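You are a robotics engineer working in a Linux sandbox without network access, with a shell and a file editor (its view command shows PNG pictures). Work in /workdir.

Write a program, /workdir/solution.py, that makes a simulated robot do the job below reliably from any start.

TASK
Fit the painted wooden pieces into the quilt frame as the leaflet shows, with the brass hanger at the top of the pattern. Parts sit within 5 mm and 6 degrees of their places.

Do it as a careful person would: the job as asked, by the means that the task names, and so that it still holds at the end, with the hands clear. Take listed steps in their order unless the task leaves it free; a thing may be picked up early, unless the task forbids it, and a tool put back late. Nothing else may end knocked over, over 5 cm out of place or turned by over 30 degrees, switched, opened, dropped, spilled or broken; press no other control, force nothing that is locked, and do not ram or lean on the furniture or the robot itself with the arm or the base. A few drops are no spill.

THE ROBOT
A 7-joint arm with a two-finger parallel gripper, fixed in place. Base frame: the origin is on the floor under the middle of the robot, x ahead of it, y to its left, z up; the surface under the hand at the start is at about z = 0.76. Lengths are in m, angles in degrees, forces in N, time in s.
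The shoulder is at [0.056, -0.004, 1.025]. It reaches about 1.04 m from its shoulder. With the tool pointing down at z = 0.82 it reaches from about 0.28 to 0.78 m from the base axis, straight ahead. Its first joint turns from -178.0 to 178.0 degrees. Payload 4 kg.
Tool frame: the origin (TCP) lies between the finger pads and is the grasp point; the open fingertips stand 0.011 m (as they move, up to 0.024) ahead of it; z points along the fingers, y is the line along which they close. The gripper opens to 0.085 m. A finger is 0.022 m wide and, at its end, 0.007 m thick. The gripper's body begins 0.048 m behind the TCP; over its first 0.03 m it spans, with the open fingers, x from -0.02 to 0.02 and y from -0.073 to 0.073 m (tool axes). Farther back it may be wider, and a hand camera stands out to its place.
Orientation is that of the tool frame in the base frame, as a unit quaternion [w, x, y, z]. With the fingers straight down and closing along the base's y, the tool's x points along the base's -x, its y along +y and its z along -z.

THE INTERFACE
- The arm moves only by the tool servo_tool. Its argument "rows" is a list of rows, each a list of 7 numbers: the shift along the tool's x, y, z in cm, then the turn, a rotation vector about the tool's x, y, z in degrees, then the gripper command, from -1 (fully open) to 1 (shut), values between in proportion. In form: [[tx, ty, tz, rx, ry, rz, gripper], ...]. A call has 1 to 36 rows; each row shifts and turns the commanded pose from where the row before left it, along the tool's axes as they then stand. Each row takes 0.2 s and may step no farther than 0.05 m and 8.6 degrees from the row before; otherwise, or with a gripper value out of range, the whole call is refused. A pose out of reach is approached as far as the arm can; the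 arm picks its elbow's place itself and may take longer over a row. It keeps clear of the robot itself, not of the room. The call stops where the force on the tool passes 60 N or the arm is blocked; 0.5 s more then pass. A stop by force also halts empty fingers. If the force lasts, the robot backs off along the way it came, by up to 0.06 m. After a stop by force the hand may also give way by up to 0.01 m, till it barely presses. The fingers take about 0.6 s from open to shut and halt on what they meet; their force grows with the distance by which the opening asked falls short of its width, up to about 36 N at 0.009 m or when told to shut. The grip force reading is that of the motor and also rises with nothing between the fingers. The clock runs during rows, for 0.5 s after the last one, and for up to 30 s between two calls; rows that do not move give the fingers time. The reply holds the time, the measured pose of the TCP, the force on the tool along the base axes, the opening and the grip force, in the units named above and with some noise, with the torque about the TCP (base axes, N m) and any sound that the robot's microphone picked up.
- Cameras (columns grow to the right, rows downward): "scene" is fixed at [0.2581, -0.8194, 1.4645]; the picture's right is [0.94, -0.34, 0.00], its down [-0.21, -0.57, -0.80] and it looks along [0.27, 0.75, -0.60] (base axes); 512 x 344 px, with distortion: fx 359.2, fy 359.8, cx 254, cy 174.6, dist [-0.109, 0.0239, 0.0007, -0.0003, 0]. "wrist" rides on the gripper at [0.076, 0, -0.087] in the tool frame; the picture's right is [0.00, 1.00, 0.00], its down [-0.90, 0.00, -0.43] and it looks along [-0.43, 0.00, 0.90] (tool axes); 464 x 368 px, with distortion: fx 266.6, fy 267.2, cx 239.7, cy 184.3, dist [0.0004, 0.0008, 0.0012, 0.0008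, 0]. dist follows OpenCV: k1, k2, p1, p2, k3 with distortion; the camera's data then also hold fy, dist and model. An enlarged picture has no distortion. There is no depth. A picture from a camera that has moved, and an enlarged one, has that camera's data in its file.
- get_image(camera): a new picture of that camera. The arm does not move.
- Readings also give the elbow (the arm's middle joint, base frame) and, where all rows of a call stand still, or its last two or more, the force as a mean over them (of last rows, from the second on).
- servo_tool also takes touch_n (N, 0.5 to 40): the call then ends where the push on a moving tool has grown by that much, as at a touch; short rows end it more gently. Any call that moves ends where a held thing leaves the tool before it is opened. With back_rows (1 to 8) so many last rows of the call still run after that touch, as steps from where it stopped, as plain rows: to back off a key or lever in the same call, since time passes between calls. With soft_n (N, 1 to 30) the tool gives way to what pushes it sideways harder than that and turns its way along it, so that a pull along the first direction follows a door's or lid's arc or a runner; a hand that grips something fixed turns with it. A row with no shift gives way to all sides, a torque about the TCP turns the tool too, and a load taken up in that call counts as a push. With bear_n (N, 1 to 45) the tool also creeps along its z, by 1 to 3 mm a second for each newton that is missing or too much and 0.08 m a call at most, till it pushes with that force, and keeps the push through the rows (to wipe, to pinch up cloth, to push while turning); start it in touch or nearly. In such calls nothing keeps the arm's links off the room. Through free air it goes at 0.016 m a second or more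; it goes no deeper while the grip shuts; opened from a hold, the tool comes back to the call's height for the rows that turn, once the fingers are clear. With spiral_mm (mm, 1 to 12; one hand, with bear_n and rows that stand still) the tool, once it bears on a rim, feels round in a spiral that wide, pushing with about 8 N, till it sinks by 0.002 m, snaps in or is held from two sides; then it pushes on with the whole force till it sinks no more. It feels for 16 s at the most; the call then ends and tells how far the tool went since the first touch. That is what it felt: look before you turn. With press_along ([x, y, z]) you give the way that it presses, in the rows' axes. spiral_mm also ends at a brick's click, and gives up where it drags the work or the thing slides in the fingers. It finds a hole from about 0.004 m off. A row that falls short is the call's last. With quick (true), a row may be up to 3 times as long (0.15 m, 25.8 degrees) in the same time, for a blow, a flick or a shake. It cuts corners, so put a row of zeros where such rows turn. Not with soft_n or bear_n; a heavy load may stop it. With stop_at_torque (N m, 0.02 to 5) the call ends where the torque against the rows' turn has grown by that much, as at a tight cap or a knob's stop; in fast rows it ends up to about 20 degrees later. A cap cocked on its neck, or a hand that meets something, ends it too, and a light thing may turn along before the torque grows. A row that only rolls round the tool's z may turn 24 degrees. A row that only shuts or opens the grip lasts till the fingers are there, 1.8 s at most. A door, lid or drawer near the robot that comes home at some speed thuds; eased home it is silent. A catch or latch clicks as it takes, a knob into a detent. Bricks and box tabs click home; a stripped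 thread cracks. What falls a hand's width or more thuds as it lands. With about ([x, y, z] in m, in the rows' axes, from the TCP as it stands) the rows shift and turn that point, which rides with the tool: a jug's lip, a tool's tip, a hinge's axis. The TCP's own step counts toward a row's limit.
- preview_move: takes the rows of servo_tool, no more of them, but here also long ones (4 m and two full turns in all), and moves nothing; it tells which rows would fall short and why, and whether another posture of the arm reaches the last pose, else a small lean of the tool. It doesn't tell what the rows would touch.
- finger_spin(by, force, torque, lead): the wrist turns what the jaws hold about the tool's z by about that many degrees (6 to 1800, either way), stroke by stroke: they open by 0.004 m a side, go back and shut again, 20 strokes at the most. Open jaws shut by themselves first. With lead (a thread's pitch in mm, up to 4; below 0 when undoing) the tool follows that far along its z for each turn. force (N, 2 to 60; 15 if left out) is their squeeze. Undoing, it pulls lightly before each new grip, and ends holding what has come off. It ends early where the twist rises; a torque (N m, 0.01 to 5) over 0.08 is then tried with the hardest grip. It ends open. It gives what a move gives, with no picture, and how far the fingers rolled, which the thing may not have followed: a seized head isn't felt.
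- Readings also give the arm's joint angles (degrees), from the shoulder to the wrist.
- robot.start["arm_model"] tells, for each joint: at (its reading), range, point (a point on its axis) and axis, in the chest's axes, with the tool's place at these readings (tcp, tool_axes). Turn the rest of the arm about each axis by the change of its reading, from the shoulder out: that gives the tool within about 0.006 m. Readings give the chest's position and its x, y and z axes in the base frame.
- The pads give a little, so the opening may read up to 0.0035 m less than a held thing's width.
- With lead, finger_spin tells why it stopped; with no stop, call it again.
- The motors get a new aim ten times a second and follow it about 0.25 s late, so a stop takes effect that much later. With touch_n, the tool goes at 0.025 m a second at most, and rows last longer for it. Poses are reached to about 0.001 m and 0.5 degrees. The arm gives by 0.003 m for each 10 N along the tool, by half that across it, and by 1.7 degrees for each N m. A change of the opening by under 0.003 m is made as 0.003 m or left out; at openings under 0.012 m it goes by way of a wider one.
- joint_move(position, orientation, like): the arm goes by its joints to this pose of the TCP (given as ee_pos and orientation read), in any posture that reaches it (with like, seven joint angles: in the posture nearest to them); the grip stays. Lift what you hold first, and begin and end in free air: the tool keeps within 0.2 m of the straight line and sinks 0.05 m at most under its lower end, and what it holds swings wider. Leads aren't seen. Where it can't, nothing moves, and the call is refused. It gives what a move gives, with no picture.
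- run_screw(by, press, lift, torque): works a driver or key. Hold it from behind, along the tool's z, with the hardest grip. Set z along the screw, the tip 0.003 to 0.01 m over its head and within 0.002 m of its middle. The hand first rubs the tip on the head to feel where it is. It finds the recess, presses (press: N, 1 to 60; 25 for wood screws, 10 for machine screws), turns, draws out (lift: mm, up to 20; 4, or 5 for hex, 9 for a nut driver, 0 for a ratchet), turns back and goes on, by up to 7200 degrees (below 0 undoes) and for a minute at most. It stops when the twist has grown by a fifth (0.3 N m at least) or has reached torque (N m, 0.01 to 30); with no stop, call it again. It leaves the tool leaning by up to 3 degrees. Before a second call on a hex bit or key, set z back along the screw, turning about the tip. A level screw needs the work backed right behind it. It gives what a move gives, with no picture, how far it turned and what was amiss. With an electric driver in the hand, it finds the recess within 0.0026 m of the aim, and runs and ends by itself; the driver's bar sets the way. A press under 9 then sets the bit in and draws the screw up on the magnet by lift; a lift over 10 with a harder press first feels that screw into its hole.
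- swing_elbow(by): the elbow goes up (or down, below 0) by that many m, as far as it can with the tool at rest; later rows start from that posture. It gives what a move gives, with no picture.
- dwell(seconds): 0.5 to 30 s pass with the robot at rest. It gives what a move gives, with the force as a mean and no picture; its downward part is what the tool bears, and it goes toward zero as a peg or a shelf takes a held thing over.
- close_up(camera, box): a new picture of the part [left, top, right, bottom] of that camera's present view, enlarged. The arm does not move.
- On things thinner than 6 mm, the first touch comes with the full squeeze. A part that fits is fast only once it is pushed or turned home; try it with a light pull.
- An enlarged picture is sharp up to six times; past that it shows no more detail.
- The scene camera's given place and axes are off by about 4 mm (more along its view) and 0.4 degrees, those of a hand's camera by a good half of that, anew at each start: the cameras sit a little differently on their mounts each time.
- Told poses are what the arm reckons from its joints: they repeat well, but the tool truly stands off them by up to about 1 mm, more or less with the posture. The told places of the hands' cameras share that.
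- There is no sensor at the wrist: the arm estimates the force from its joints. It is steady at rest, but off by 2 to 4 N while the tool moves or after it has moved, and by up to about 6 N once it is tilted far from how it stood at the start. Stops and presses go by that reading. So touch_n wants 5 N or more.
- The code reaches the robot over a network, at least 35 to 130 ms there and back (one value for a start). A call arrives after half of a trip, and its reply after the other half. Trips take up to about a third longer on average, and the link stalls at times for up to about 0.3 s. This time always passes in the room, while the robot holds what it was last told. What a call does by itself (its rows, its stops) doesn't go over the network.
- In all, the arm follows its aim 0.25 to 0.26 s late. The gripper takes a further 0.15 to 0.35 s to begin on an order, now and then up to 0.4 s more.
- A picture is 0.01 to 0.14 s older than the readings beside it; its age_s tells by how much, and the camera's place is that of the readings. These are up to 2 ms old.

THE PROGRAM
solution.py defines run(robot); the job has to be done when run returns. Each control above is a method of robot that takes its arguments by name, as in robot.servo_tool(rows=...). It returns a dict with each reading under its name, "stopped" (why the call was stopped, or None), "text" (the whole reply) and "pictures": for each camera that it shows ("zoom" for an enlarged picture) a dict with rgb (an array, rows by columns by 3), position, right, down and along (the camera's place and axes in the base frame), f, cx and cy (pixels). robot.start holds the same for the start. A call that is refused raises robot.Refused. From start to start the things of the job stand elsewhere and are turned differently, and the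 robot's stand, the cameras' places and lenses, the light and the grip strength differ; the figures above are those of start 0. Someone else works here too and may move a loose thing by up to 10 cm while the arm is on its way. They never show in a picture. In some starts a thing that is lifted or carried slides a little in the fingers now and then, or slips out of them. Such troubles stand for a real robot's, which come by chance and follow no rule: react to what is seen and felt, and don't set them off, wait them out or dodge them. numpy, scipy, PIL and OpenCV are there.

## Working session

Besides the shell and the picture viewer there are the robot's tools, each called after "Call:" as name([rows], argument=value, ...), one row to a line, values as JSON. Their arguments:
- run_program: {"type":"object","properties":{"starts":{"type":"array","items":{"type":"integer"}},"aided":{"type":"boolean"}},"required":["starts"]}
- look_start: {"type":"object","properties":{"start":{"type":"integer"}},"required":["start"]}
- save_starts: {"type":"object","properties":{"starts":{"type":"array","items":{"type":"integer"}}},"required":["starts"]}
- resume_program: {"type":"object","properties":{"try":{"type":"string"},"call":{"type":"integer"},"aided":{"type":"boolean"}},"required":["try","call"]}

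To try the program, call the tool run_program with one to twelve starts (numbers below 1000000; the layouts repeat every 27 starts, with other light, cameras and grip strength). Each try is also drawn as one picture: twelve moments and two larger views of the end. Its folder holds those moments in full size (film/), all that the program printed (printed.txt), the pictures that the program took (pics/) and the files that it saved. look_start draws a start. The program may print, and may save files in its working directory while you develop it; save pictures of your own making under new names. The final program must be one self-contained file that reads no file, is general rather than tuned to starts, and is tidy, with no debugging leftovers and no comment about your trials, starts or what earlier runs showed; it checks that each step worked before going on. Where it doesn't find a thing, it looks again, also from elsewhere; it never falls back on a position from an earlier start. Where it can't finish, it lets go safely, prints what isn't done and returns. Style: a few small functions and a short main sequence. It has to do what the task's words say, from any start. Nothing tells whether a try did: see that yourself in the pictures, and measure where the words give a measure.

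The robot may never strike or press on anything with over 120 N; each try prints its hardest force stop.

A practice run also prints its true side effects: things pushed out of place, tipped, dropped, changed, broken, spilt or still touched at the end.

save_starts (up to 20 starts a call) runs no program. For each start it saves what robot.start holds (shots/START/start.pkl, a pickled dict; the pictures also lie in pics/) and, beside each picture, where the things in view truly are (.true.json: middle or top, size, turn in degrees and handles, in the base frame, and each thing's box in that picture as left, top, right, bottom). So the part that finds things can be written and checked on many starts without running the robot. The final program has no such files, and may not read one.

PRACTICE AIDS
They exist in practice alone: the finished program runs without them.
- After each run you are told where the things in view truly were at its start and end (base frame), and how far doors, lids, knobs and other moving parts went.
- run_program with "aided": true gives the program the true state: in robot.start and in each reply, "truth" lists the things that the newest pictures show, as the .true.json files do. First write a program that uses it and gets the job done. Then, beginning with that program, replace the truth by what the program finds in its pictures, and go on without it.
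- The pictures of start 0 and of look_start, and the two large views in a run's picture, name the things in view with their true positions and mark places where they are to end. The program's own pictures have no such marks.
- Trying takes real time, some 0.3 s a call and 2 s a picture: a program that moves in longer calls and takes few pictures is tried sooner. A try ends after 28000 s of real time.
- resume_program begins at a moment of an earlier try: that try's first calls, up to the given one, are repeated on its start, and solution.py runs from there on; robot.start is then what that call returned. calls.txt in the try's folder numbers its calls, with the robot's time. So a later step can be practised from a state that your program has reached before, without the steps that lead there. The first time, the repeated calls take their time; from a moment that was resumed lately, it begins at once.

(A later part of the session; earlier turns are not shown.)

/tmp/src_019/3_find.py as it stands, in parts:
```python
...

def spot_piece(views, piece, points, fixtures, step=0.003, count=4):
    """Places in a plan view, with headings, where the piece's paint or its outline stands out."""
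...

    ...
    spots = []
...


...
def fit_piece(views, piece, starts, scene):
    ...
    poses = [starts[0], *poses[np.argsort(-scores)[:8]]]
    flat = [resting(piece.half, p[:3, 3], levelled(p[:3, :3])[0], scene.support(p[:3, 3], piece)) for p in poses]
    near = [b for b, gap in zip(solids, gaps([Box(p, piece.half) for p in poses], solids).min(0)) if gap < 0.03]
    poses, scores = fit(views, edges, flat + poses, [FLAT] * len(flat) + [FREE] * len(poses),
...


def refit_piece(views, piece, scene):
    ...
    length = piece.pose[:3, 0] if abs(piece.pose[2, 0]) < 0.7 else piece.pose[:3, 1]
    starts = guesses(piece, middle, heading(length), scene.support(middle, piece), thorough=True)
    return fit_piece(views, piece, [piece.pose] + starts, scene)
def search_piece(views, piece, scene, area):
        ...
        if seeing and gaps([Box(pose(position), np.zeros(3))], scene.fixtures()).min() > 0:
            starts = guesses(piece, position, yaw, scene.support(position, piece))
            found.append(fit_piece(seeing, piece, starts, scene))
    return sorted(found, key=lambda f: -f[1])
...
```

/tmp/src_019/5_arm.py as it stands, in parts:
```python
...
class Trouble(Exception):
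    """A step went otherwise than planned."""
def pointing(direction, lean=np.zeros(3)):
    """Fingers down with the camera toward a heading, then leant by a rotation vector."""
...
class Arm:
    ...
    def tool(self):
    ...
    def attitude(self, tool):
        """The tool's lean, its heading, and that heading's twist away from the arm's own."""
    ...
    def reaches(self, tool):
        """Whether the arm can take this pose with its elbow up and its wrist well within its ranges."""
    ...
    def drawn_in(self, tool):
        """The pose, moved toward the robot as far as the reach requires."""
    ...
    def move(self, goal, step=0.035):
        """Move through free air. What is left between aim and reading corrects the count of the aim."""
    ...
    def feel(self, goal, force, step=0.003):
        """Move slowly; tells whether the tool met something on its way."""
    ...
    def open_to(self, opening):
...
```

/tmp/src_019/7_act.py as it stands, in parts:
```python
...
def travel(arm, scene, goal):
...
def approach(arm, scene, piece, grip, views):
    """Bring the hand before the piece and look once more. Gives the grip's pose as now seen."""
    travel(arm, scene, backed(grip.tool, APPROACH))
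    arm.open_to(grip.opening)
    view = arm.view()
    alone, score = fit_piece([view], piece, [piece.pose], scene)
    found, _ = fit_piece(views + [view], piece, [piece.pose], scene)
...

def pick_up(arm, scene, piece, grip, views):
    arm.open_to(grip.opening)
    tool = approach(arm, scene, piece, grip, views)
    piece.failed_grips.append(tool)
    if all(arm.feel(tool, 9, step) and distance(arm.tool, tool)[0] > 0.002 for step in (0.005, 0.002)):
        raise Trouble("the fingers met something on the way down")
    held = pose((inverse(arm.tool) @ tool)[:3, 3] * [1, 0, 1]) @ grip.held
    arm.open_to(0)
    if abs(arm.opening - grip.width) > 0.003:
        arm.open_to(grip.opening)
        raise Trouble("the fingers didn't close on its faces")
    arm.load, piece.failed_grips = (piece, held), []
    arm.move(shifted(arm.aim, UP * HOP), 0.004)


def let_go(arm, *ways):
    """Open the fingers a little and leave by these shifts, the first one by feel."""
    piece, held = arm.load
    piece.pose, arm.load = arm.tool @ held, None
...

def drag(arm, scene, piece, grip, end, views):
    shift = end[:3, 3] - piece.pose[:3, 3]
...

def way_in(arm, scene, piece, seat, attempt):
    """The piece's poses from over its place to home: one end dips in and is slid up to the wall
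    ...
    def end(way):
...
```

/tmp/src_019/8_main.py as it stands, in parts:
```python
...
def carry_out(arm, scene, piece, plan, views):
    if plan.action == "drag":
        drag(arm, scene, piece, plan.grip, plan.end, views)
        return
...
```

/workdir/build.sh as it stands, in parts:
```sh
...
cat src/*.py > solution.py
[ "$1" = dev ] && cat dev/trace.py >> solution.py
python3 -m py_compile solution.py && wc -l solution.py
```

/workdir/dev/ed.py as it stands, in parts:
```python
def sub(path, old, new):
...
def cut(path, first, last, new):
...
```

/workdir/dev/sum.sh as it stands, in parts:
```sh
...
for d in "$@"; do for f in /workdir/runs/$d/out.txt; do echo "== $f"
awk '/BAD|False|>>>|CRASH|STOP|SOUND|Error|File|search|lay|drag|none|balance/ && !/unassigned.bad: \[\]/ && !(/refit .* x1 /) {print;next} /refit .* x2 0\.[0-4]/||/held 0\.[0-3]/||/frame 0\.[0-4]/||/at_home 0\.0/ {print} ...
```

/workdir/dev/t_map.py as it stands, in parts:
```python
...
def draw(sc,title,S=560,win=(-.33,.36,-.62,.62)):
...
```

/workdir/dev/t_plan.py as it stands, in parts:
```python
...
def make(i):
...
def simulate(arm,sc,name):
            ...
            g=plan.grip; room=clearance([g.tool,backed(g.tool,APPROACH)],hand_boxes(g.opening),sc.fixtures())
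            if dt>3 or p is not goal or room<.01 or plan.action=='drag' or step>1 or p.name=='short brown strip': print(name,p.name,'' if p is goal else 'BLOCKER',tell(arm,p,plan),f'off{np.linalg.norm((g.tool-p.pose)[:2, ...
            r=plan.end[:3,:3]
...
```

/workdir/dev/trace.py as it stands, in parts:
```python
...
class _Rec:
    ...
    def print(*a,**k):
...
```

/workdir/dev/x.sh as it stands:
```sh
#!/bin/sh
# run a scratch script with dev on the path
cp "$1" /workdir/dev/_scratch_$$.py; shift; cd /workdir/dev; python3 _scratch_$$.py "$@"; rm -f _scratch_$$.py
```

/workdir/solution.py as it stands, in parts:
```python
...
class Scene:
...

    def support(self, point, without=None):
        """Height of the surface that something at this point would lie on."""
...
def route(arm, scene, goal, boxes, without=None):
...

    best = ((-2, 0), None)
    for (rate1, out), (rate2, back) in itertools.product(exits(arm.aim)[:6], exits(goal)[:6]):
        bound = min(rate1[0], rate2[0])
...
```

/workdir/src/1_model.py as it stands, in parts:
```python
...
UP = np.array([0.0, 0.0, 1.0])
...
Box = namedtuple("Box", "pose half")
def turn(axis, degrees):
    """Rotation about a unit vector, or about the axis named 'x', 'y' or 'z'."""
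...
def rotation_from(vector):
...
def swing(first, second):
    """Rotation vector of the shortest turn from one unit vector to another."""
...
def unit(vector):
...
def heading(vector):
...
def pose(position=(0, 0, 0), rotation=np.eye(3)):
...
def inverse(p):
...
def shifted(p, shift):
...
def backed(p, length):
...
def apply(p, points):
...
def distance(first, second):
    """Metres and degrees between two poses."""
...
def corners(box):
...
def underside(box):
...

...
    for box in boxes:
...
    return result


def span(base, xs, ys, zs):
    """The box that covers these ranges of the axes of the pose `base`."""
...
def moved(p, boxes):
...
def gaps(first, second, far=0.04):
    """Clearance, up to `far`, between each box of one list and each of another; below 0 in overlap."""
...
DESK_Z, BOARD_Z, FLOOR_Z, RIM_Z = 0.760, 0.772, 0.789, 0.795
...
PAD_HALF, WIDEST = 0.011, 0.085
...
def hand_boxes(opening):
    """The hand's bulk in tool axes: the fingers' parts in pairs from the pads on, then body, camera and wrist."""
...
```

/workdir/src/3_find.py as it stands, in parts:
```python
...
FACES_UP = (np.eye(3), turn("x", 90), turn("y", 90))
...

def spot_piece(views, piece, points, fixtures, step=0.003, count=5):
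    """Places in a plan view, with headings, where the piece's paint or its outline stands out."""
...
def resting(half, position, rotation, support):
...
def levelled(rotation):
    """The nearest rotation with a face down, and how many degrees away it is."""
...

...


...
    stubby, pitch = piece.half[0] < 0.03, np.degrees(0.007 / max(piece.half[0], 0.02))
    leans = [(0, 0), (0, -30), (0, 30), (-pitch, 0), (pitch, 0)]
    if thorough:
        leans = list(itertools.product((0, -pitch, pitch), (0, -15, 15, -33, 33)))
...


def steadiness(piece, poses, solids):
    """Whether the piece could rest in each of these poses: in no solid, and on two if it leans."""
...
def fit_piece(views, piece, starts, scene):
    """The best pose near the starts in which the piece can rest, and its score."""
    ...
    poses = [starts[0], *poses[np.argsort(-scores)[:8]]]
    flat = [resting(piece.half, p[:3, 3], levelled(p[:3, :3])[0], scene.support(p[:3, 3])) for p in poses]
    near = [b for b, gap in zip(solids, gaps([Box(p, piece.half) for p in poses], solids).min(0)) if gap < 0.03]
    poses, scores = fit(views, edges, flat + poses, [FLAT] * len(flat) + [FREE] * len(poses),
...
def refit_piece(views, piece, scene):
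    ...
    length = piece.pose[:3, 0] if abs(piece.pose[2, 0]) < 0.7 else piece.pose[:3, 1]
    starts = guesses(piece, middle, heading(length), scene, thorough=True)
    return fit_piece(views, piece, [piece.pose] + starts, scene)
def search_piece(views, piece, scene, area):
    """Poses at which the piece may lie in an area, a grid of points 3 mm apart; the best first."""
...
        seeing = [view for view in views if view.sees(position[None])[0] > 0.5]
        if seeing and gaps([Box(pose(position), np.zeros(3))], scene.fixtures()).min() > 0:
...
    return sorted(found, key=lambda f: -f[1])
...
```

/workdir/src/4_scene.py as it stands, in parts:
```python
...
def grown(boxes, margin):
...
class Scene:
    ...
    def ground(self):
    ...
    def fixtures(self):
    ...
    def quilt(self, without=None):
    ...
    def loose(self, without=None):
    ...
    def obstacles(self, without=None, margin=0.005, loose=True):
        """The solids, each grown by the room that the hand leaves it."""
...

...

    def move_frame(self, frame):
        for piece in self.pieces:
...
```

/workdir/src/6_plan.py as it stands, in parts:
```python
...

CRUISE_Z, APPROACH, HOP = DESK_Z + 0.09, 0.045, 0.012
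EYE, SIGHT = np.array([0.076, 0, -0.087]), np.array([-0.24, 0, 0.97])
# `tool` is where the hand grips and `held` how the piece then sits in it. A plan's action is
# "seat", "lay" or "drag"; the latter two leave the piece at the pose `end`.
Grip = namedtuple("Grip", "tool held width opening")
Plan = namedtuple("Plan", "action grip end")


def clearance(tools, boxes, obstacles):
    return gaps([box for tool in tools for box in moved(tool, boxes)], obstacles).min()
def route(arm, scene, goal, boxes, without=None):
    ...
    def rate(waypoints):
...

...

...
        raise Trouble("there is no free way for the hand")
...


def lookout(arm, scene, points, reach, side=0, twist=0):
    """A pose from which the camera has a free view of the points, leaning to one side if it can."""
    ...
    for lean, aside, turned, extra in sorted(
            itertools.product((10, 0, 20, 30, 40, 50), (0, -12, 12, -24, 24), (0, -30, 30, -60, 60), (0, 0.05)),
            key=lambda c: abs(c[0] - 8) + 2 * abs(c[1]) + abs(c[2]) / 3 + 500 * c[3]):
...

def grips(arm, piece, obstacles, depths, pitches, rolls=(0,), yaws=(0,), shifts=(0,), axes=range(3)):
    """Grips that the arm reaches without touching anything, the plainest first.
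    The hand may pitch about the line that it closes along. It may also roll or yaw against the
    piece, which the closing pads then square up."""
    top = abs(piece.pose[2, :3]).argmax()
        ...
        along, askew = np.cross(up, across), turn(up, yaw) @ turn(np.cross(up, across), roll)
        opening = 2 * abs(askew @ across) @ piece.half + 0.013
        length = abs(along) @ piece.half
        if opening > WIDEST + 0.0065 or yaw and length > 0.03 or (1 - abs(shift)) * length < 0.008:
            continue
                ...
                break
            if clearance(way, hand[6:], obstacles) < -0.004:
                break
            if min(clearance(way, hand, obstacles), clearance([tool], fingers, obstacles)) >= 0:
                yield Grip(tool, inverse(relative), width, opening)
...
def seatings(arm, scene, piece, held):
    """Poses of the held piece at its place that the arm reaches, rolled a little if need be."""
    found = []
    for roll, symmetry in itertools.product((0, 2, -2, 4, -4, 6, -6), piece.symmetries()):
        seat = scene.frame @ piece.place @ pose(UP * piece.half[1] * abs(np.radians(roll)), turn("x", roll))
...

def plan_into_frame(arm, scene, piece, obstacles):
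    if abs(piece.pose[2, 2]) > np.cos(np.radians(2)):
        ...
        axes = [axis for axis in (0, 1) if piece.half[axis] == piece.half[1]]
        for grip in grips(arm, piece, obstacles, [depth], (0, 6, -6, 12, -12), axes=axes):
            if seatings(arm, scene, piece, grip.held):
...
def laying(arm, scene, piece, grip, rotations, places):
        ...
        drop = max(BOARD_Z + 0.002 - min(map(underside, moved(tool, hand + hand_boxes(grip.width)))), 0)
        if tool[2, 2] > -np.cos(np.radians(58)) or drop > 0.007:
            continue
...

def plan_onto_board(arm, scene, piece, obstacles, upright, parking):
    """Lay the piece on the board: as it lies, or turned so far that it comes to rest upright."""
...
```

```bash
cd /workdir && cp -r src /tmp/src_019 && cat > /tmp/e.py <<'E'
from ed import *
# height map
cut('src/4_scene.py',"    def support(self, point, without=None):","    def move_frame",'''    def support(self, points):
        """Height of the surface that something at each of these points would lie on."""
        return heights(points, self.ground() + self.quilt())

''')
sub('src/1_model.py',"def span(base, xs, ys, zs):",'''def heights(points, boxes):
    """The highest top among the boxes, taken as level, that lie over or under each point."""
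    result = np.full(np.shape(points)[:-1], -np.inf)
    for box in boxes:
        flat = abs(box.pose[2, :3]) < abs(box.pose[2, :3]).max()
        local = (points - box.pose[:3, 3])[..., :2] @ box.pose[:2, :3]
        over = (abs(local) <= box.half)[..., flat].all(-1)
        result = np.where(over, np.maximum(result, corners(box)[:, 2].max()), result)
    return result


def span(base, xs, ys, zs):''')
cut('src/3_find.py',"def guesses(","def steadiness",'''def settled(piece, position, rotation, solids):
    """The lowest pose that the piece can take over the solids at this place, however it leans."""
    leans = itertools.product((0, -4, 4, -8, 8, -14, 14, -22, 22, -32, 32), (0, -15, 15, -33, 33))
    along, across = (turn("z", heading(rotation[:, 1]) + a)[:, 0] for a in (90, 0))
    rotations = np.array([turn(across, a) @ turn(along, b) @ rotation for a, b in leans])
    marks = np.array(list(itertools.product(np.linspace(-1, 1, 13), (-1, 0, 1), (-1, 0, 1)))) * piece.half
    offsets = marks @ rotations.swapaxes(1, 2)
    middles = (heights(position + offsets, solids) - offsets[..., 2]).max(1)
    return pose([*position[:2], middles.min()], rotations[middles.argmin()])


def guesses(piece, position, yaw, scene, thorough=False):
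    """Ways in which the piece may lie about a place: on any face, leaning, or on top of other things."""
    stubby, pitch = piece.half[0] < 0.03, np.degrees(0.007 / max(piece.half[0], 0.02))
    leans = [(0, 0), (0, -30), (0, 30), (-pitch, 0), (pitch, 0)]
    if thorough:
        leans = list(itertools.product((0, -pitch, pitch), (0, -15, 15, -33, 33)))
    yaws, faces = yaw + (np.arange(0, 180, 22.5) if stubby else np.array([-3, 3])), FACES_UP[:3 if stubby else 2]
    solids, support = scene.ground() + scene.quilt() + [p.box for p in scene.loose(piece)], scene.support(position)
    starts = [resting(piece.half, position, turn("z", a) @ turn("y", b) @ turn("x", c) @ face,
                      max(support - 0.006 * bool(b or c), DESK_Z)) for a in yaws for b, c in leans for face in faces]
    return starts + [settled(piece, position, turn("z", a) @ face, solids) for a in yaws for face in faces]


''')
sub('src/3_find.py','''    flat = [resting(piece.half, p[:3, 3], levelled(p[:3, :3])[0], scene.support(p[:3, 3], piece)) for p in poses]
''','''    flat = [resting(piece.half, p[:3, 3], levelled(p[:3, :3])[0], scene.support(p[:3, 3])) for p in poses]
''')
sub('src/3_find.py',"heading(length), scene.support(middle, piece), thorough=True)","heading(length), scene, thorough=True)")
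sub('src/3_find.py','''    found = []
    for position, yaw in spot_piece(views, piece, area, scene.fixtures()):''','''    found, levels = [], cv2.GaussianBlur(scene.support(area), (0, 0), 3) + min(2 * piece.half[2], 0.02)
    for position, yaw in spot_piece(views, piece, np.dstack([area[..., :2], levels]), scene.fixtures()):''')
sub('src/3_find.py','''            starts = guesses(piece, position, yaw, scene.support(position, piece))
            found.append(fit_piece(seeing, piece, starts, scene))''','''            found.append(fit_piece(seeing, piece, guesses(piece, position, yaw, scene), scene))''')
sub('src/3_find.py',"step=0.003, count=4)","step=0.003, count=5)")
# route
cut('src/6_plan.py',"    best = ((-2, 0), None)\n","def lookout",'''    def upright(tool):
        wrist = arm.shoulder + arm.wrist(tool)
        return arm.drawn_in(pose([*wrist[:2], max(tool[2, 3], CRUISE_Z + 0.09)], pointing(arm.attitude(tool)[1])))

    room, best, outs, backs = -2, None, exits(arm.aim)[:6], exits(goal)[:6]
    for detour, ((room1, _), out), ((room2, _), back) in itertools.product((False, True), outs, backs):
        if min(room1, room2) > room + 0.001:
            across = [upright(out[-1]), upright(back[-1])] if detour else []
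            room3 = min(room1, room2, rate([out[-1], *across, back[-1]])[0])
            if room3 > room + 0.001:
                room, best = room3, out + across + back[::-1]
    if room < min(clearance([arm.aim], boxes, obstacles), 0) - 0.002:
        raise Trouble("there is no free way for the hand")
    return [b for a, b in zip(best, best[1:]) if max(distance(a, b)) > 1e-4]


''')
E
dev/x.sh /tmp/e.py && grep -n "support(" src/*.py
```

```text
src/3_find.py:192:    solids, support = scene.ground() + scene.quilt() + [p.box for p in scene.loose(piece)], scene.support(position)
src/3_find.py:211:    flat = [resting(piece.half, p[:3, 3], levelled(p[:3, :3])[0], scene.support(p[:3, 3])) for p in poses]
src/3_find.py:229:    found, levels = [], cv2.GaussianBlur(scene.support(area), (0, 0), 3) + min(2 * piece.half[2], 0.02)
src/4_scene.py:57:    def support(self, points):
src/7_act.py:303:        if underside(piece.box) > scene.support(middle) + 0.015:
src/7_act.py:304:            piece.pose = resting(piece.half, middle, levelled(piece.pose[:3, :3])[0], scene.support(middle))
```

```bash
cd /workdir && cat > /tmp/e.py <<'E'
from ed import *
cut('src/3_find.py',"def settled(","    marks = ",'''def settled(piece, position, yaw, face, solids):
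    """The lowest pose that the piece can take over the solids at this place, however it leans."""
    leans = itertools.product((0, -4, 4, -8, 8, -14, 14, -22, 22, -32, 32), (0, -15, 15, -33, 33))
    rotations = Rotation.from_euler("ZYX", [(yaw, *lean) for lean in leans], degrees=True).as_matrix() @ face
''')
sub('src/3_find.py','settled(piece, position, turn("z", a) @ face, solids)','settled(piece, position, a, face, solids)')
P='src/6_plan.py'
sub(P,'''# "seat", "lay" or "drag"; the latter two leave the piece at the pose `end`.
''','''# "seat", "lay" or "push"; the latter two leave the piece at the pose `end`. `spare` is how much
# wider than the piece the fingers open among the obstacles.
''')
sub(P,'''Plan = namedtuple("Plan", "action grip end")
''','''Plan = namedtuple("Plan", "action grip end")
Room = namedtuple("Room", "obstacles spare")
''')
sub(P,"def grips(arm, piece, obstacles, depths","def grips(arm, piece, room, depths")
sub(P,'''    piece, which the closing pads then square up."""''','''    piece, which the closing pads then square up or hold by its corners."""''')
sub(P,"@ piece.half + 0.013\n","@ piece.half + room.spare\n")
sub(P,"if opening > WIDEST + 0.0065 or","if opening - room.spare > WIDEST - 0.0065 or")
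sub(P,"clearance(way, hand[6:], obstacles) < -0.004","clearance(way, hand[6:], room.obstacles) < -0.004")
sub(P,"min(clearance(way, hand, obstacles), clearance([tool], fingers, obstacles)) >= 0","min(clearance(way, hand, room.obstacles), clearance([tool], fingers, room.obstacles)) >= 0")
sub(P,"def plan_into_frame(arm, scene, piece, obstacles):","def plan_into_frame(arm, scene, piece, room):")
sub(P,"grips(arm, piece, obstacles, [depth]","grips(arm, piece, room, [depth]")
sub(P,"np.cos(np.radians(58))","np.cos(np.radians(62))")
cut(P,"def plan_onto_board(",None,'''def plan_onto_board(arm, scene, piece, room, upright, parking):
    """Lay the piece on the board: as it lies, or turned so far that it comes to rest upright."""
    level, top = levelled(piece.pose[:3, :3])[0], abs(piece.pose[2, :3]).argmax()
    rotations, places = [level], free_places(scene, piece, level, parking)
    depths = np.arange(min(2 * piece.half[top] - 0.0025, 0.022), 0.005, -0.002)
    pitches, yaws = either_way(8, 16, 22, 28, 35, 42, 50, 57), either_way(15, 30, 45)
    if upright and top != 2:
        least = np.degrees(np.arctan2(piece.half[2], piece.half[top])) + 11
        angles = either_way(*(a for a in (90, 80, 70, 60, 55, 50.5) if a >= least))[1:]
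        rotations, yaws = [turn(level[:, 1 - top], a) @ level for a in angles], yaws[:3]
        if 2 * piece.half[1 - top] > WIDEST:
            depths, pitches = [0.007], pitches[:5]
    tried = {}
    for grip in grips(arm, piece, room, depths, pitches, either_way(6, 12, 18), yaws, either_way(0.35, 0.7, 0.85)):
        key = (grip.held.round(3) + 0).tobytes()
        if key not in tried:
            tried[key] = laying(arm, scene, piece, grip, rotations, places)
        if tried[key] is not None:
            return Plan("lay", grip, tried[key])
    return None


def plan_grip(arm, scene, piece, room, seating):
    """Seat the piece if it can be, else stand it upright on the board, else fetch it as it lies."""
    plan = plan_into_frame(arm, scene, piece, room) if seating else None
    plan = plan or plan_onto_board(arm, scene, piece, room, upright=True, parking=not seating)
    if not plan and abs(piece.pose[2, :3]).argmax() != 2:
        plan = plan_onto_board(arm, scene, piece, room, upright=False, parking=not seating)
    return plan


def sides(piece):
    """The lying piece's four sides: each one's outward direction, distance from the middle and half length."""
    level = levelled(piece.pose[:3, :3])[0]
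    axes = np.argsort(abs(level[2]))[:2]
    return [(way * level[:, a], piece.half[a], piece.half[b]) for a, b in (axes, axes[::-1]) for way in (1, -1)]


def ease_of_grip(arm, scene, piece, shift):
    """A rating of the piece's place after a shift: room for the fingers, for the hand, and nearness."""
    middle, top = piece.pose[:3, 3] + shift, corners(piece.box)[:, 2].max()
    pairs = [span(pose([*middle[:2], top], turn("z", heading(out) + a)), (depth, depth + 0.025),
                  (way * at - 0.014, way * at + 0.014), (-0.0065, 0.04))
             for out, depth, length in sides(piece)[::2] if 2 * depth < WIDEST - 0.007
             for at in (length - 0.011, 0, 0.011 - length) for a, way in ((0, 1), (180, -1))]
    for_fingers = gaps(pairs, scene.solids(piece), far=0.001).min(1).reshape(-1, 2).min(1).max()
    column = Box(shifted(piece.pose, shift + UP * 0.05), piece.half + abs(piece.pose[2, :3]) * 0.05)
    beyond_reach = max(np.linalg.norm((middle - arm.shoulder)[:2]) - 0.7, 0)
    return 10 * for_fingers + gaps([column], scene.fixtures(), far=0.08).min() - beyond_reach


def pushes(arm, scene, piece):
    """Sides to push at and free shifts that make the piece easier to grip, the best first."""
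    solids, now, options = scene.solids(piece), ease_of_grip(arm, scene, piece, 0 * UP), []
    for side, slant in itertools.product(sides(piece), either_way(28)):
        for length in np.arange(0.01, 0.125, 0.01):
            shift = -length * turn("z", slant) @ side[0]
            if gaps([Box(shifted(piece.pose, shift + UP * 0.002), piece.half - 0.0015)], solids).min() < 0:
                break
            options.append((ease_of_grip(arm, scene, piece, shift) - now - length / 8 - abs(slant) / 4000, side, shift))
    return [(side, shift) for gain, side, shift in sorted(options, key=lambda o: -o[0]) if gain > 0.002]


def pushing_poses(arm, piece, side, obstacles):
    """Poses in which the shut fingers stand just off this side of the piece, the plainest first."""
    (out, depth, _), hand = side, hand_boxes(0)
    outward, top = heading(piece.pose[:3, 3] - arm.shoulder), corners(piece.box)[:, 2].max()
    attitudes = itertools.product((0, 12, 25, 40, 52), either_way(45, 90), (180, 90, -90, 0))
    for lean, aside, turned in attitudes:
        rotation = pointing(heading(out) + turned, turn("z", outward + aside) @ np.radians([0, -lean, 0]))
        tips = np.vstack([corners(box) for box in moved(pose(rotation=rotation), hand[:4])])
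        tips = tips[tips[:, 2] < tips[:, 2].min() + 0.012]
        if aside and not lean or not arm.reaches(pose(piece.pose[:3, 3], rotation)):
            continue
        for low, off in itertools.product(np.arange(underside(piece.box) + 0.003, top - 0.005, 0.004), either_way(0.005)):
            point = piece.pose[:3, 3] + out * (depth + STANDOFF + np.ptp(tips @ out) / 2) + off * np.cross(UP, out)
            tool = pose([*(point - (tips.min(0) + tips.max(0)) / 2)[:2], low - tips[:, 2].min()], rotation)
            way = [backed(tool, d) for d in (0, APPROACH / 4, APPROACH / 2, APPROACH)]
            if not failed_before(piece, tool) and all(map(arm.reaches, way)):
                if clearance(way, hand, obstacles + grown([piece.box], 0.001)) >= 0:
                    yield tool


def plan_push(arm, scene, piece, obstacles):
    """Push a piece that can't be gripped where it is toward open room."""
    starts = {}
    for side, shift in pushes(arm, scene, piece)[:40]:
        key = side[0].tobytes()
        if key not in starts:
            starts[key] = list(itertools.islice(pushing_poses(arm, piece, side, obstacles), 30))
        for tool in starts[key]:
            way = [shifted(tool, t * (shift + STANDOFF * unit(shift))) for t in np.linspace(0.2, 1, 5)]
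            way += [backed(way[-1], d) for d in (APPROACH / 2, APPROACH)]
            if all(map(arm.reaches, way)) and clearance(way, hand_boxes(0), obstacles) >= 0:
                return Plan("push", Grip(tool, inverse(tool) @ piece.pose, 0, 0), shifted(piece.pose, shift))
    return None


def in_the_way(arm, scene, piece, room, seating):
    """The loose piece, if any, that keeps the hand from a grip that it would have in this room."""
    others = [other for other in scene.loose(piece) if gaps([piece.box], [other.box], far=0.1).min() < 0.1]
    plan = others and plan_grip(arm, scene, piece, room, seating)
    if not plan:
        return None
    way = [backed(plan.grip.tool, d) for d in (0, APPROACH / 2, APPROACH)]
    return min(others, key=lambda other: clearance(way, hand_boxes(plan.grip.opening), [other.box]))


def choose(arm, scene, piece, seating, depth):
    """The piece to take in hand next, which is this one or one in its way, and the plan for it."""
    home = [Box(scene.frame @ piece.place @ pose(UP * 0.02), piece.half + 0.015)]
    for other in scene.loose(piece):
        if seating and gaps(home, [other.box]).min() < 0:
            return choose(arm, scene, other, False, depth - 1)
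    for margin, spare in ((0.008, 0.013), (0.003, 0.007)):
        plan = plan_grip(arm, scene, piece, Room(scene.obstacles(piece, margin), spare), seating)
        cleared = Room(scene.obstacles(piece, margin, loose=False), spare)
        other = not plan and depth > 0 and in_the_way(arm, scene, piece, cleared, seating)
        choice = (piece, plan) if plan else other and choose(arm, scene, other, False, depth - 1)
        if choice:
            return choice
    for margin in (0.008, 0.002):
        plan = plan_push(arm, scene, piece, scene.obstacles(piece, margin))
        if plan:
            return piece, plan
    return None


''')
sub(P,"CRUISE_Z, APPROACH, HOP = DESK_Z + 0.09, 0.045, 0.012","CRUISE_Z, APPROACH, HOP, STANDOFF = DESK_Z + 0.09, 0.045, 0.012, 0.004")
sub(P,"def clearance(tools",'''def either_way(*values):
    return [0] + [way * value for value in values for way in (1, -1)]


def clearance(tools''')
sub(P,"itertools.product((10, 0, 20, 30, 40, 50), (0, -12, 12, -24, 24), (0, -30, 30, -60, 60), (0, 0.05)),","itertools.product((10, 0, 20, 30, 40, 50), either_way(-12, -24), either_way(-30, -60), (0, 0.05)),")
sub(P,"itertools.product((0, 2, -2, 4, -4, 6, -6), piece","itertools.product(either_way(2, 4, 6), piece")
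sub(P,"[depth], (0, 6, -6, 12, -12), axes","[depth], either_way(6, 12), axes")
A='src/7_act.py'
sub(A,'''    travel(arm, scene, backed(grip.tool, APPROACH))
    arm.open_to(grip.opening)
    view = arm.view()
''','''    piece.failed_grips.append(grip.tool)
    arm.open_to(grip.opening)
    travel(arm, scene, backed(grip.tool, APPROACH))
    view = arm.view()
''')
cut(A,"def pick_up(","def let_go(",'''def pick_up(arm, scene, piece, grip, views):
    tool = approach(arm, scene, piece, grip, views)
    if all(arm.feel(tool, 9, step) and distance(arm.tool, tool)[0] > 0.002 for step in (0.005, 0.002)):
        raise Trouble("the fingers met something on the way down")
    lying = inverse(arm.tool) @ piece.pose
    held = pose((inverse(arm.tool) @ tool)[:3, 3] * [1, 0, 1]) @ grip.held
    arm.open_to(0)
    if not grip.width - 0.003 < arm.opening < 2 * abs(lying[1, :3]) @ piece.half + 0.003:
        arm.open_to(grip.opening)
        raise Trouble("the fingers didn't close on it")
    arm.load, piece.failed_grips = (piece, held), []
    arm.move(shifted(arm.aim, UP * HOP), 0.004)
    if arm.opening > grip.width + 0.003:
        arm.load = piece, lying
        raise Trouble("it sits askew in the fingers")


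''')
cut(A,"def drag(","def way_in(",'''def push(arm, scene, piece, grip, end, views):
    way = unit(end[:3, 3] - piece.pose[:3, 3])
    length = distance(end, piece.pose)[0] + STANDOFF
    tool = approach(arm, scene, piece, grip, views)
    if arm.feel(tool, 8) and distance(arm.tool, tool)[0] > 0.002:
        raise Trouble("the fingers met something on the way down")
    arm.feel(shifted(tool, length * way), 8)
    piece.pose = shifted(piece.pose, max((arm.tool - tool)[:3, 3] @ way - STANDOFF, 0) * way)
    arm.feel(shifted(arm.aim, -STANDOFF * way), 15)
    arm.feel(backed(arm.aim, APPROACH), 15, 0.005)


''')
sub('src/8_main.py','''    if plan.action == "drag":
        drag(''','''    if plan.action == "push":
        push(''')
sub('dev/trace.py',"plan.action=='drag'","plan.action=='push'")
E
dev/x.sh /tmp/e.py && sed -i "s/'drag'/'push'/g; s/'    drag'/'    push'/" dev/t_plan.py && sed -i 's/lay|drag/lay|push/' dev/sum.sh && ./build.sh && awk 'length>120{print FILENAME": "FNR}' src/*.py; cat dev/lib.py | head -12
```

```text
1609 solution.py
src/6_plan.py: 261
import sys,glob,time
sys.path.insert(0,'/workdir/dev')
from data import logs,pickle
for _f in sorted(glob.glob('/workdir/src/[1-8]*.py')): exec(compile(open(_f).read(),_f,'exec'))
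def mkview(p,**k): return View(p,moved(pose(*p['tool']),hand_boxes(p["width"])[:10]),**k)
def draw(v,boxes,k=2,cols=None):
    im=cv2.resize(v.rgb[...,::-1],None,fx=k,fy=k,interpolation=cv2.INTER_CUBIC)
    for n,b in enumerate(boxes):
        e=box_edges(b.half,0,.004); to=apply(inverse(b.pose),v.camera[:3,3])-e.points
        vis=((to*e.face1).sum(1)>0)|((to*e.face2).sum(1)>0)
        for u in (v.project(apply(b.pose,e.points[vis]))+.5)*k-.5:
            if abs(u).max()<5000: cv2.circle(im,tuple(np.round(u).astype(int).tolist()),1,(0,255,0) if cols is None else cols[n],-1)
```

```bash
cd /workdir && cat > dev/t_drop.py <<'E'
from t_map import *
def case(seed):
    rng=np.random.default_rng(seed); arm,sc=make(int(rng.integers(27))); k=int(rng.integers(13)); p=sc.pieces[k]
    for q in sc.pieces[:k]: q.pose=sc.frame@q.place; q.seated=True
    solids=sc.ground()+sc.quilt()+[q.box for q in sc.loose(p)]; c=p.pose[:3,3].copy(); R=levelled(p.pose[:3,:3])[0]
    while True:
        if seed%3==0:
            pos=c+turn('z',rng.uniform(0,360))@[rng.uniform(.05,.1),0,0]; P=resting(p.half,pos,turn('z',rng.uniform(-15,15))@R,sc.support(pos))
            if gaps([Box(shifted(P,UP*.002),p.half)],sc.solids(p)).min()<0.001 or sc.support(pos)>.78: continue
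        else:
            t=min(1,rng.uniform(0,1.2)); pos=c*(1-t)+t*sc.frame[:3,3]+rng.normal(0,.025,3)
            face=FACES_UP[rng.choice(3,p=[.7,.3,0] if p.half[0]>.03 else [.5,.25,.25])]
            yaw=heading(R[:,0])+t*rng.choice([0,90,-90])+rng.normal(0,8)
            P=settled(p,pos,yaw,face,solids)
            if gaps([Box(P,p.half)],sc.fixtures()).min()<0 or gaps([Box(P,p.half)],solids).min()<-.002: continue
        p.pose=P; return arm,sc,p
def play(arm,sc,goal):
    log=[]
    for step in range(8):
        ch=choose(arm,sc,goal,True,2)
        if ch is None: return log+['NO PLAN']
        p,plan=ch
        if plan.action=='seat': return log
        r=plan.end[:3,:3]; log.append(plan.action+('' if p is goal else '*'))
        try: route(arm,sc,backed(plan.grip.tool,APPROACH),hand_boxes(plan.grip.opening))
        except Trouble: log.append('NOROUTE')
        if plan.action=='push':
            log[-1]+=str(round(distance(p.pose,plan.end)[0]*1e3)); p.pose=plan.end
            if gaps([p.box],sc.solids(p)).min()>.002: p.pose=resting(p.half,p.pose[:3,3],levelled(r)[0],sc.support(p.pose[:3,3]))
            continue
        if abs(p.pose[2,:3]).argmax()!=2 and abs(r[2,2])>.5: r=rotation_from(swing(r[:,2]*np.sign(r[2,2]),UP))@r
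        p.pose=resting(p.half,plan.end[:3,3],r,BOARD_Z)
    return log+['LOOP']
if __name__=='__main__':
  if sys.argv[1]=='draw':
    ims=[draw(case(int(i))[1],i) for i in sys.argv[2:]]
    while len(ims)%2: ims.append(ims[0]*0)
    cv2.imwrite('/workdir/v/m.png',np.vstack([np.hstack(ims[i:i+2]) for i in range(0,len(ims),2)]))
  else:
    for seed in (range(*map(int,sys.argv[1].split(':'))) if ':' in sys.argv[1] else map(int,sys.argv[1:])):
        arm,sc,p=case(seed); where=apply(inverse(sc.board),p.pose[:3,3])*1e3; tilt=levelled(p.pose[:3,:3])[1]; t0=time.time()
        print(seed,p.name,where.round(),f'tilt{tilt:.0f}',' '.join(play(arm,sc,p)),f'{time.time()-t0:.0f}s',flush=True)
E
cd dev && export OMP_NUM_THREADS=1 OPENBLAS_NUM_THREADS=1 && (timeout 560 python3 t_drop.py 0:150 > /tmp/d1.txt 2>&1 & timeout 560 python3 t_drop.py 150:300 > /tmp/d2.txt 2>&1; wait); cat /tmp/d1.txt /tmp/d2.txt | wc -l; grep -hE "NO|LOOP|push|Error|File|lay.*lay.*lay" /tmp/d1.txt /tmp/d2.txt | cut -c1-130
```

```text
300
1 long orange strip [ -4. 137.  37.] tilt8 lay NOROUTE 2s
2 short cream strip [  -2. -165.   14.] tilt15 lay NOROUTE 1s
5 long yellow strip [-14. 164.  61.] tilt32 lay NOROUTE 2s
7 long teal strip [-18. 149.  43.] tilt22 lay NOROUTE lay NOROUTE 6s
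8 long blue strip [-42. 158.  37.] tilt8 lay NOROUTE 2s
10 red center block [ 122. -252.   20.] tilt0 lay NOROUTE 3s
11 short brown strip [76. 28. 28.] tilt17 lay NOROUTE 1s
12 short cream strip [   1. -185.    7.] tilt0 lay NOROUTE 2s
14 long yellow strip [  -9. -222.   13.] tilt0 lay NOROUTE 1s
16 short orange strip [-33.  30.  24.] tilt22 lay NOROUTE 2s
19 short blue strip [ -0. 154.  30.] tilt0 lay NOROUTE 1s
20 short cream strip [ 16. 111.  36.] tilt8 lay NOROUTE 2s
22 long blue strip [  17. -122.   34.] tilt0 lay NOROUTE 1s
24 long blue strip [ 129. -178.   10.] tilt0 lay NOROUTE 3s
25 long cream strip [ 26. 315.   7.] tilt0 lay NOROUTE 2s
28 short yellow strip [-28. 154.  61.] tilt0 lay NOROUTE 2s
31 short yellow strip [ -6. 268.  44.] tilt20 lay NOROUTE 2s
32 long cream strip [  3. 249.  44.] tilt0 lay NOROUTE 1s
34 long brown strip [ 55. 182.  36.] tilt0 lay NOROUTE 1s
35 long blue strip [59. 27. 26.] tilt14 lay NOROUTE 2s
36 long cream strip [ 28. 447.  -5.] tilt0 lay NOROUTE 2s
37 short teal strip [-68. 242.  53.] tilt17 lay NOROUTE 2s
40 short teal strip [-51. 234.  64.] tilt0 lay NOROUTE 2s
42 long yellow strip [ -27. -381.   13.] tilt0 lay NOROUTE 1s
44 short brown strip [ 90. -63.  13.] tilt0 lay NOROUTE 1s
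46 short yellow strip [123. 421.   3.] tilt0 lay NOROUTE 2s
49 long blue strip [19. 26. 26.] tilt14 lay NOROUTE 2s
50 long yellow strip [  9. 136.  51.] tilt0 lay NOROUTE 1s
52 long teal strip [-21.  17.  13.] tilt0 lay NOROUTE 1s
53 long brown strip [  8. 165.  27.] tilt15 lay NOROUTE 3s
55 long yellow strip [-42. 187.  74.] tilt0 lay NOROUTE 2s
59 short orange strip [-169. -222.    8.] tilt14 lay NOROUTE 2s
61 long blue strip [-15. 115.  42.] tilt16 lay NOROUTE 1s
62 short orange strip [-39. 124.  51.] tilt0 lay NOROUTE 1s
67 short blue strip [ -95. -225.   10.] tilt0 lay NOROUTE 2s
68 long orange strip [  9. 171.  40.] tilt14 lay NOROUTE 2s
70 long blue strip [ 25. 113.  41.] tilt17 lay NOROUTE 2s
73 long orange strip [-45. -51.  13.] tilt0 lay NOROUTE 1s
74 short yellow strip [ 67. 245.  44.] tilt0 lay NOROUTE 1s
75 long cream strip [134. 350.   7.] tilt0 lay NOROUTE 2s
76 long yellow strip [ 17. 180.  62.] tilt26 lay NOROUTE 2s
78 short blue strip [ -65. -347.   10.] tilt0 lay NOROUTE 3s
80 short teal strip [-153.  345.   15.] tilt8 lay NOROUTE 3s
82 red center block [ 21. 148.  61.] tilt0 lay NOROUTE 1s
85 long brown strip [-41. 210.  36.] tilt0 lay NOROUTE 1s
86 long teal strip [ -22. -200.   13.] tilt0 lay NOROUTE lay NOROUTE 10s
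88 long cream strip [-28. 212.  35.] tilt8 lay NOROUTE 2s
89 short orange strip [  3. 154.  30.] tilt0 lay NOROUTE 1s
90 long blue strip [ 116. -249.   10.] tilt0 lay NOROUTE 2s
91 short cream strip [-41. 154.  39.] tilt8 lay NOROUTE 1s
92 short orange strip [-201. -181.    1.] tilt0 lay NOROUTE 2s
94 short cream strip [-25. 152.  33.] tilt8 lay NOROUTE 2s
95 short orange strip [ 44. 167.  39.] tilt20 lay NOROUTE 2s
96 short teal strip [-191.  250.    1.] tilt0 lay NOROUTE 2s
97 long teal strip [  -9. -168.   15.] tilt0 lay NOROUTE 2s
99 long orange strip [-118. -215.   10.] tilt0 lay NOROUTE 2s
100 long yellow strip [34. 41. 25.] tilt36 lay NOROUTE 1s
101 red center block [ -75. -114.   13.] tilt0 lay NOROUTE 1s
104 long yellow strip [ -17. -183.   26.] tilt0 lay NOROUTE 1s
109 short orange strip [-38.  57.  36.] tilt22 lay NOROUTE 1s
110 red center block [ 80. -25.  13.] tilt0 lay NOROUTE 2s
111 short brown strip [ 123. -261.    7.] tilt0 lay* NOROUTE lay NOROUTE 12s
112 short brown strip [-24. 175.  29.] tilt4 lay NOROUTE 2s
113 long brown strip [-30. 233.  36.] tilt0 lay NOROUTE 1s
115 short teal strip [-110.  232.   52.] tilt33 lay NOROUTE 1s
116 long cream strip [ 11. 126.  29.] tilt4 lay NOROUTE 2s
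117 short yellow strip [174. 419.   1.] tilt0 lay NOROUTE 1s
118 red center block [ -3. 120.  61.] tilt22 lay NOROUTE 2s
119 red center block [-39.  95.  55.] tilt32 lay NOROUTE 2s
121 long teal strip [ -30. -172.   13.] tilt0 lay NOROUTE 1s
122 long yellow strip [  83. -254.   13.] tilt0 lay NOROUTE 1s
123 long teal strip [ 126. -294.   15.] tilt0 lay NOROUTE 2s
124 long yellow strip [  79. -124.   26.] tilt0 lay NOROUTE 1s
125 short yellow strip [ 39. 222.  51.] tilt0 lay NOROUTE 1s
131 long teal strip [-45.  17.  13.] tilt0 lay NOROUTE lay NOROUTE 10s
132 short brown strip [ 135. -267.    7.] tilt0 lay NOROUTE 3s
134 red center block [ 14. -58.  13.] tilt0 lay NOROUTE 1s
136 short brown strip [ 102. -125.    7.] tilt0 lay NOROUTE 2s
140 long teal strip [-50.  93.  52.] tilt20 lay NOROUTE 2s
142 long brown strip [-39. 322.  13.] tilt0 lay NOROUTE 1s
143 short blue strip [ -7. 182.  44.] tilt14 lay NOROUTE 1s
144 long yellow strip [ 102. -248.   15.] tilt0 lay NOROUTE 3s
148 long teal strip [36. -1. 13.] tilt0 lay NOROUTE 1s
152 long cream strip [  7. 312.  31.] tilt14 lay NOROUTE 1s
153 red center block [  78. -439.    1.] tilt0 lay NOROUTE 1s
154 short orange strip [-32.  60.  36.] tilt20 lay NOROUTE 2s
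155 long blue strip [-18. 164.  39.] tilt8 lay NOROUTE 1s
156 short brown strip [ 112. -147.    7.] tilt0 lay NOROUTE 2s
157 short cream strip [-15. 217.  39.] tilt8 lay NOROUTE 1s
158 red center block [-48. 109.  51.] tilt0 lay NOROUTE 1s
159 long yellow strip [  55. -438.    4.] tilt0 lay NOROUTE 2s
160 short orange strip [-76.  32.  10.] tilt0 lay NOROUTE 2s
161 long orange strip [ 13. 144.  35.] tilt8 lay NOROUTE 2s
163 long yellow strip [  73. -345.   13.] tilt0 lay NOROUTE 2s
164 long brown strip [-57. 289.  29.] tilt17 lay NOROUTE 2s
165 long orange strip [ -40. -260.   10.] tilt0 lay NOROUTE 2s
166 short teal strip [-105.  332.   13.] tilt0 lay NOROUTE 1s
168 short cream strip [  99. -273.    7.] tilt0 lay* NOROUTE lay NOROUTE 9s
169 long orange strip [ 28. 164.  37.] tilt8 lay NOROUTE 2s
170 long yellow strip [-30. 239.  60.] tilt33 lay NOROUTE 1s
171 short brown strip [ 123. -215.    7.] tilt0 lay NOROUTE 3s
172 long cream strip [ 19. 154.  29.] tilt4 lay NOROUTE 2s
173 long brown strip [ -7. 185.  30.] tilt15 lay NOROUTE 2s
174 short yellow strip [285. 400.   1.] tilt0 lay NOROUTE lay NOROUTE 7s
175 short orange strip [-14.  30.  24.] tilt22 lay NOROUTE 2s
176 short yellow strip [142. 355.  15.] tilt0 lay NOROUTE 2s
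181 long yellow strip [-37. -40.  13.] tilt0 lay NOROUTE 1s
182 long cream strip [ 21. 167.  38.] tilt16 lay NOROUTE 1s
183 red center block [  90. -114.   20.] tilt0 lay NOROUTE 2s
188 short brown strip [ 11. 157.  29.] tilt4 lay NOROUTE 2s
190 long orange strip [ -56. -174.   13.] tilt0 lay NOROUTE 1s
191 red center block [ 102. -273.   13.] tilt0 lay NOROUTE 1s
195 long brown strip [-116.  315.    7.] tilt0 lay NOROUTE 2s
196 short yellow strip [120. 234.  17.] tilt8 lay NOROUTE 3s
197 red center block [  5. 120.  56.] tilt33 lay NOROUTE 1s
199 long teal strip [  91. -149.   15.] tilt0 lay NOROUTE 2s
200 long teal strip [ 9. 70. 45.] tilt26 lay NOROUTE 2s
203 long yellow strip [ 41. -50.  26.] tilt0 lay NOROUTE 1s
205 short yellow strip [107. 299.  15.] tilt0 lay NOROUTE 2s
207 short cream strip [  -1. -192.    7.] tilt0 lay NOROUTE 3s
211 short blue strip [-141.  -63.   13.] tilt0 lay NOROUTE 1s
214 short brown strip [ 83. -21.  13.] tilt0 lay NOROUTE 1s
215 short yellow strip [ 92. 321.  13.] tilt0 lay NOROUTE 1s
216 short yellow strip [ 45. 369.  13.] tilt0 lay NOROUTE 1s
217 short yellow strip [-28. 190.  61.] tilt0 lay NOROUTE 1s
220 short yellow strip [ 43. 158.  54.] tilt15 lay NOROUTE 1s
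221 short blue strip [-111. -146.   34.] tilt0 lay NOROUTE 1s
223 short yellow strip [106. 302.  13.] tilt0 lay NOROUTE 1s
226 long teal strip [-48.  54.  36.] tilt35 lay NOROUTE 2s
227 long orange strip [-42.  59.  34.] tilt22 lay NOROUTE 2s
229 short yellow strip [118. 361.  15.] tilt0 lay NOROUTE 3s
230 long brown strip [-32. 256.  36.] tilt0 lay NOROUTE 1s
232 short orange strip [-60.  81.  43.] tilt16 lay NOROUTE 2s
233 short brown strip [69. 94. 35.] tilt4 lay NOROUTE 1s
236 long yellow strip [  -8. -138.   13.] tilt0 lay NOROUTE 1s
238 short blue strip [ 14. 202.  45.] tilt34 lay NOROUTE 2s
239 long brown strip [ 21. 287.  29.] tilt17 lay NOROUTE 2s
240 long teal strip [-123. -319.   13.] tilt0 lay NOROUTE 1s
241 long cream strip [-23. 143.  34.] tilt4 lay NOROUTE 2s
242 short brown strip [  0. 147.  29.] tilt4 lay NOROUTE 2s
245 short blue strip [-54.  20.  23.] tilt14 lay NOROUTE 3s
247 short teal strip [ 20. 168.  60.] tilt14 lay NOROUTE 3s
249 red center block [  93. -379.   13.] tilt0 lay NOROUTE 1s
250 long cream strip [ -3. 165.  38.] tilt4 lay NOROUTE 1s
253 short cream strip [ 24. 129.  36.] tilt33 lay NOROUTE 1s
257 short teal strip [ -2. 142.  49.] tilt35 lay NOROUTE 2s
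258 long blue strip [ -10. -186.   10.] tilt0 lay NOROUTE 11s
259 short orange strip [-42.  61.  39.] tilt17 lay NOROUTE 1s
265 long blue strip [  48. -184.   22.] tilt17 lay NOROUTE 2s
266 long cream strip [ 34. 267.  36.] tilt17 lay NOROUTE 2s
268 red center block [ 29. -74.  13.] tilt0 lay NOROUTE 1s
269 long blue strip [ 63. -10.  13.] tilt0 lay NOROUTE 1s
272 short blue strip [-66. -55.  13.] tilt0 lay NOROUTE 1s
273 long cream strip [117. 415.  -5.] tilt0 lay NOROUTE 7s
274 red center block [  53. -227.   13.] tilt0 lay NOROUTE 1s
276 long yellow strip [ 119. -311.   15.] tilt0 lay NOROUTE 2s
278 short teal strip [-170.  335.   15.] tilt4 lay NOROUTE 1s
280 red center block [  1. 139.  61.] tilt0 lay NOROUTE 1s
286 short blue strip [ 26. 156.  35.] tilt4 lay NOROUTE 1s
287 short yellow strip [  8. 228.  51.] tilt8 lay NOROUTE 1s
290 short blue strip [-13. 176.  42.] tilt14 lay NOROUTE 1s
291 long cream strip [-46. 381.   7.] tilt0 lay NOROUTE 2s
292 short teal strip [-159.  337.   10.] tilt20 lay NOROUTE 1s
293 long teal strip [-27.  87.  48.] tilt14 lay NOROUTE 2s
294 long teal strip [  15. -478.    1.] tilt0 lay NOROUTE 1s
295 short brown strip [ 61. -42.  18.] tilt8 lay NOROUTE 2s
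298 long orange strip [13. 60. 35.] tilt17 lay NOROUTE 2s
299 short teal strip [ -7. 197.  61.] tilt0 lay NOROUTE 1s
```

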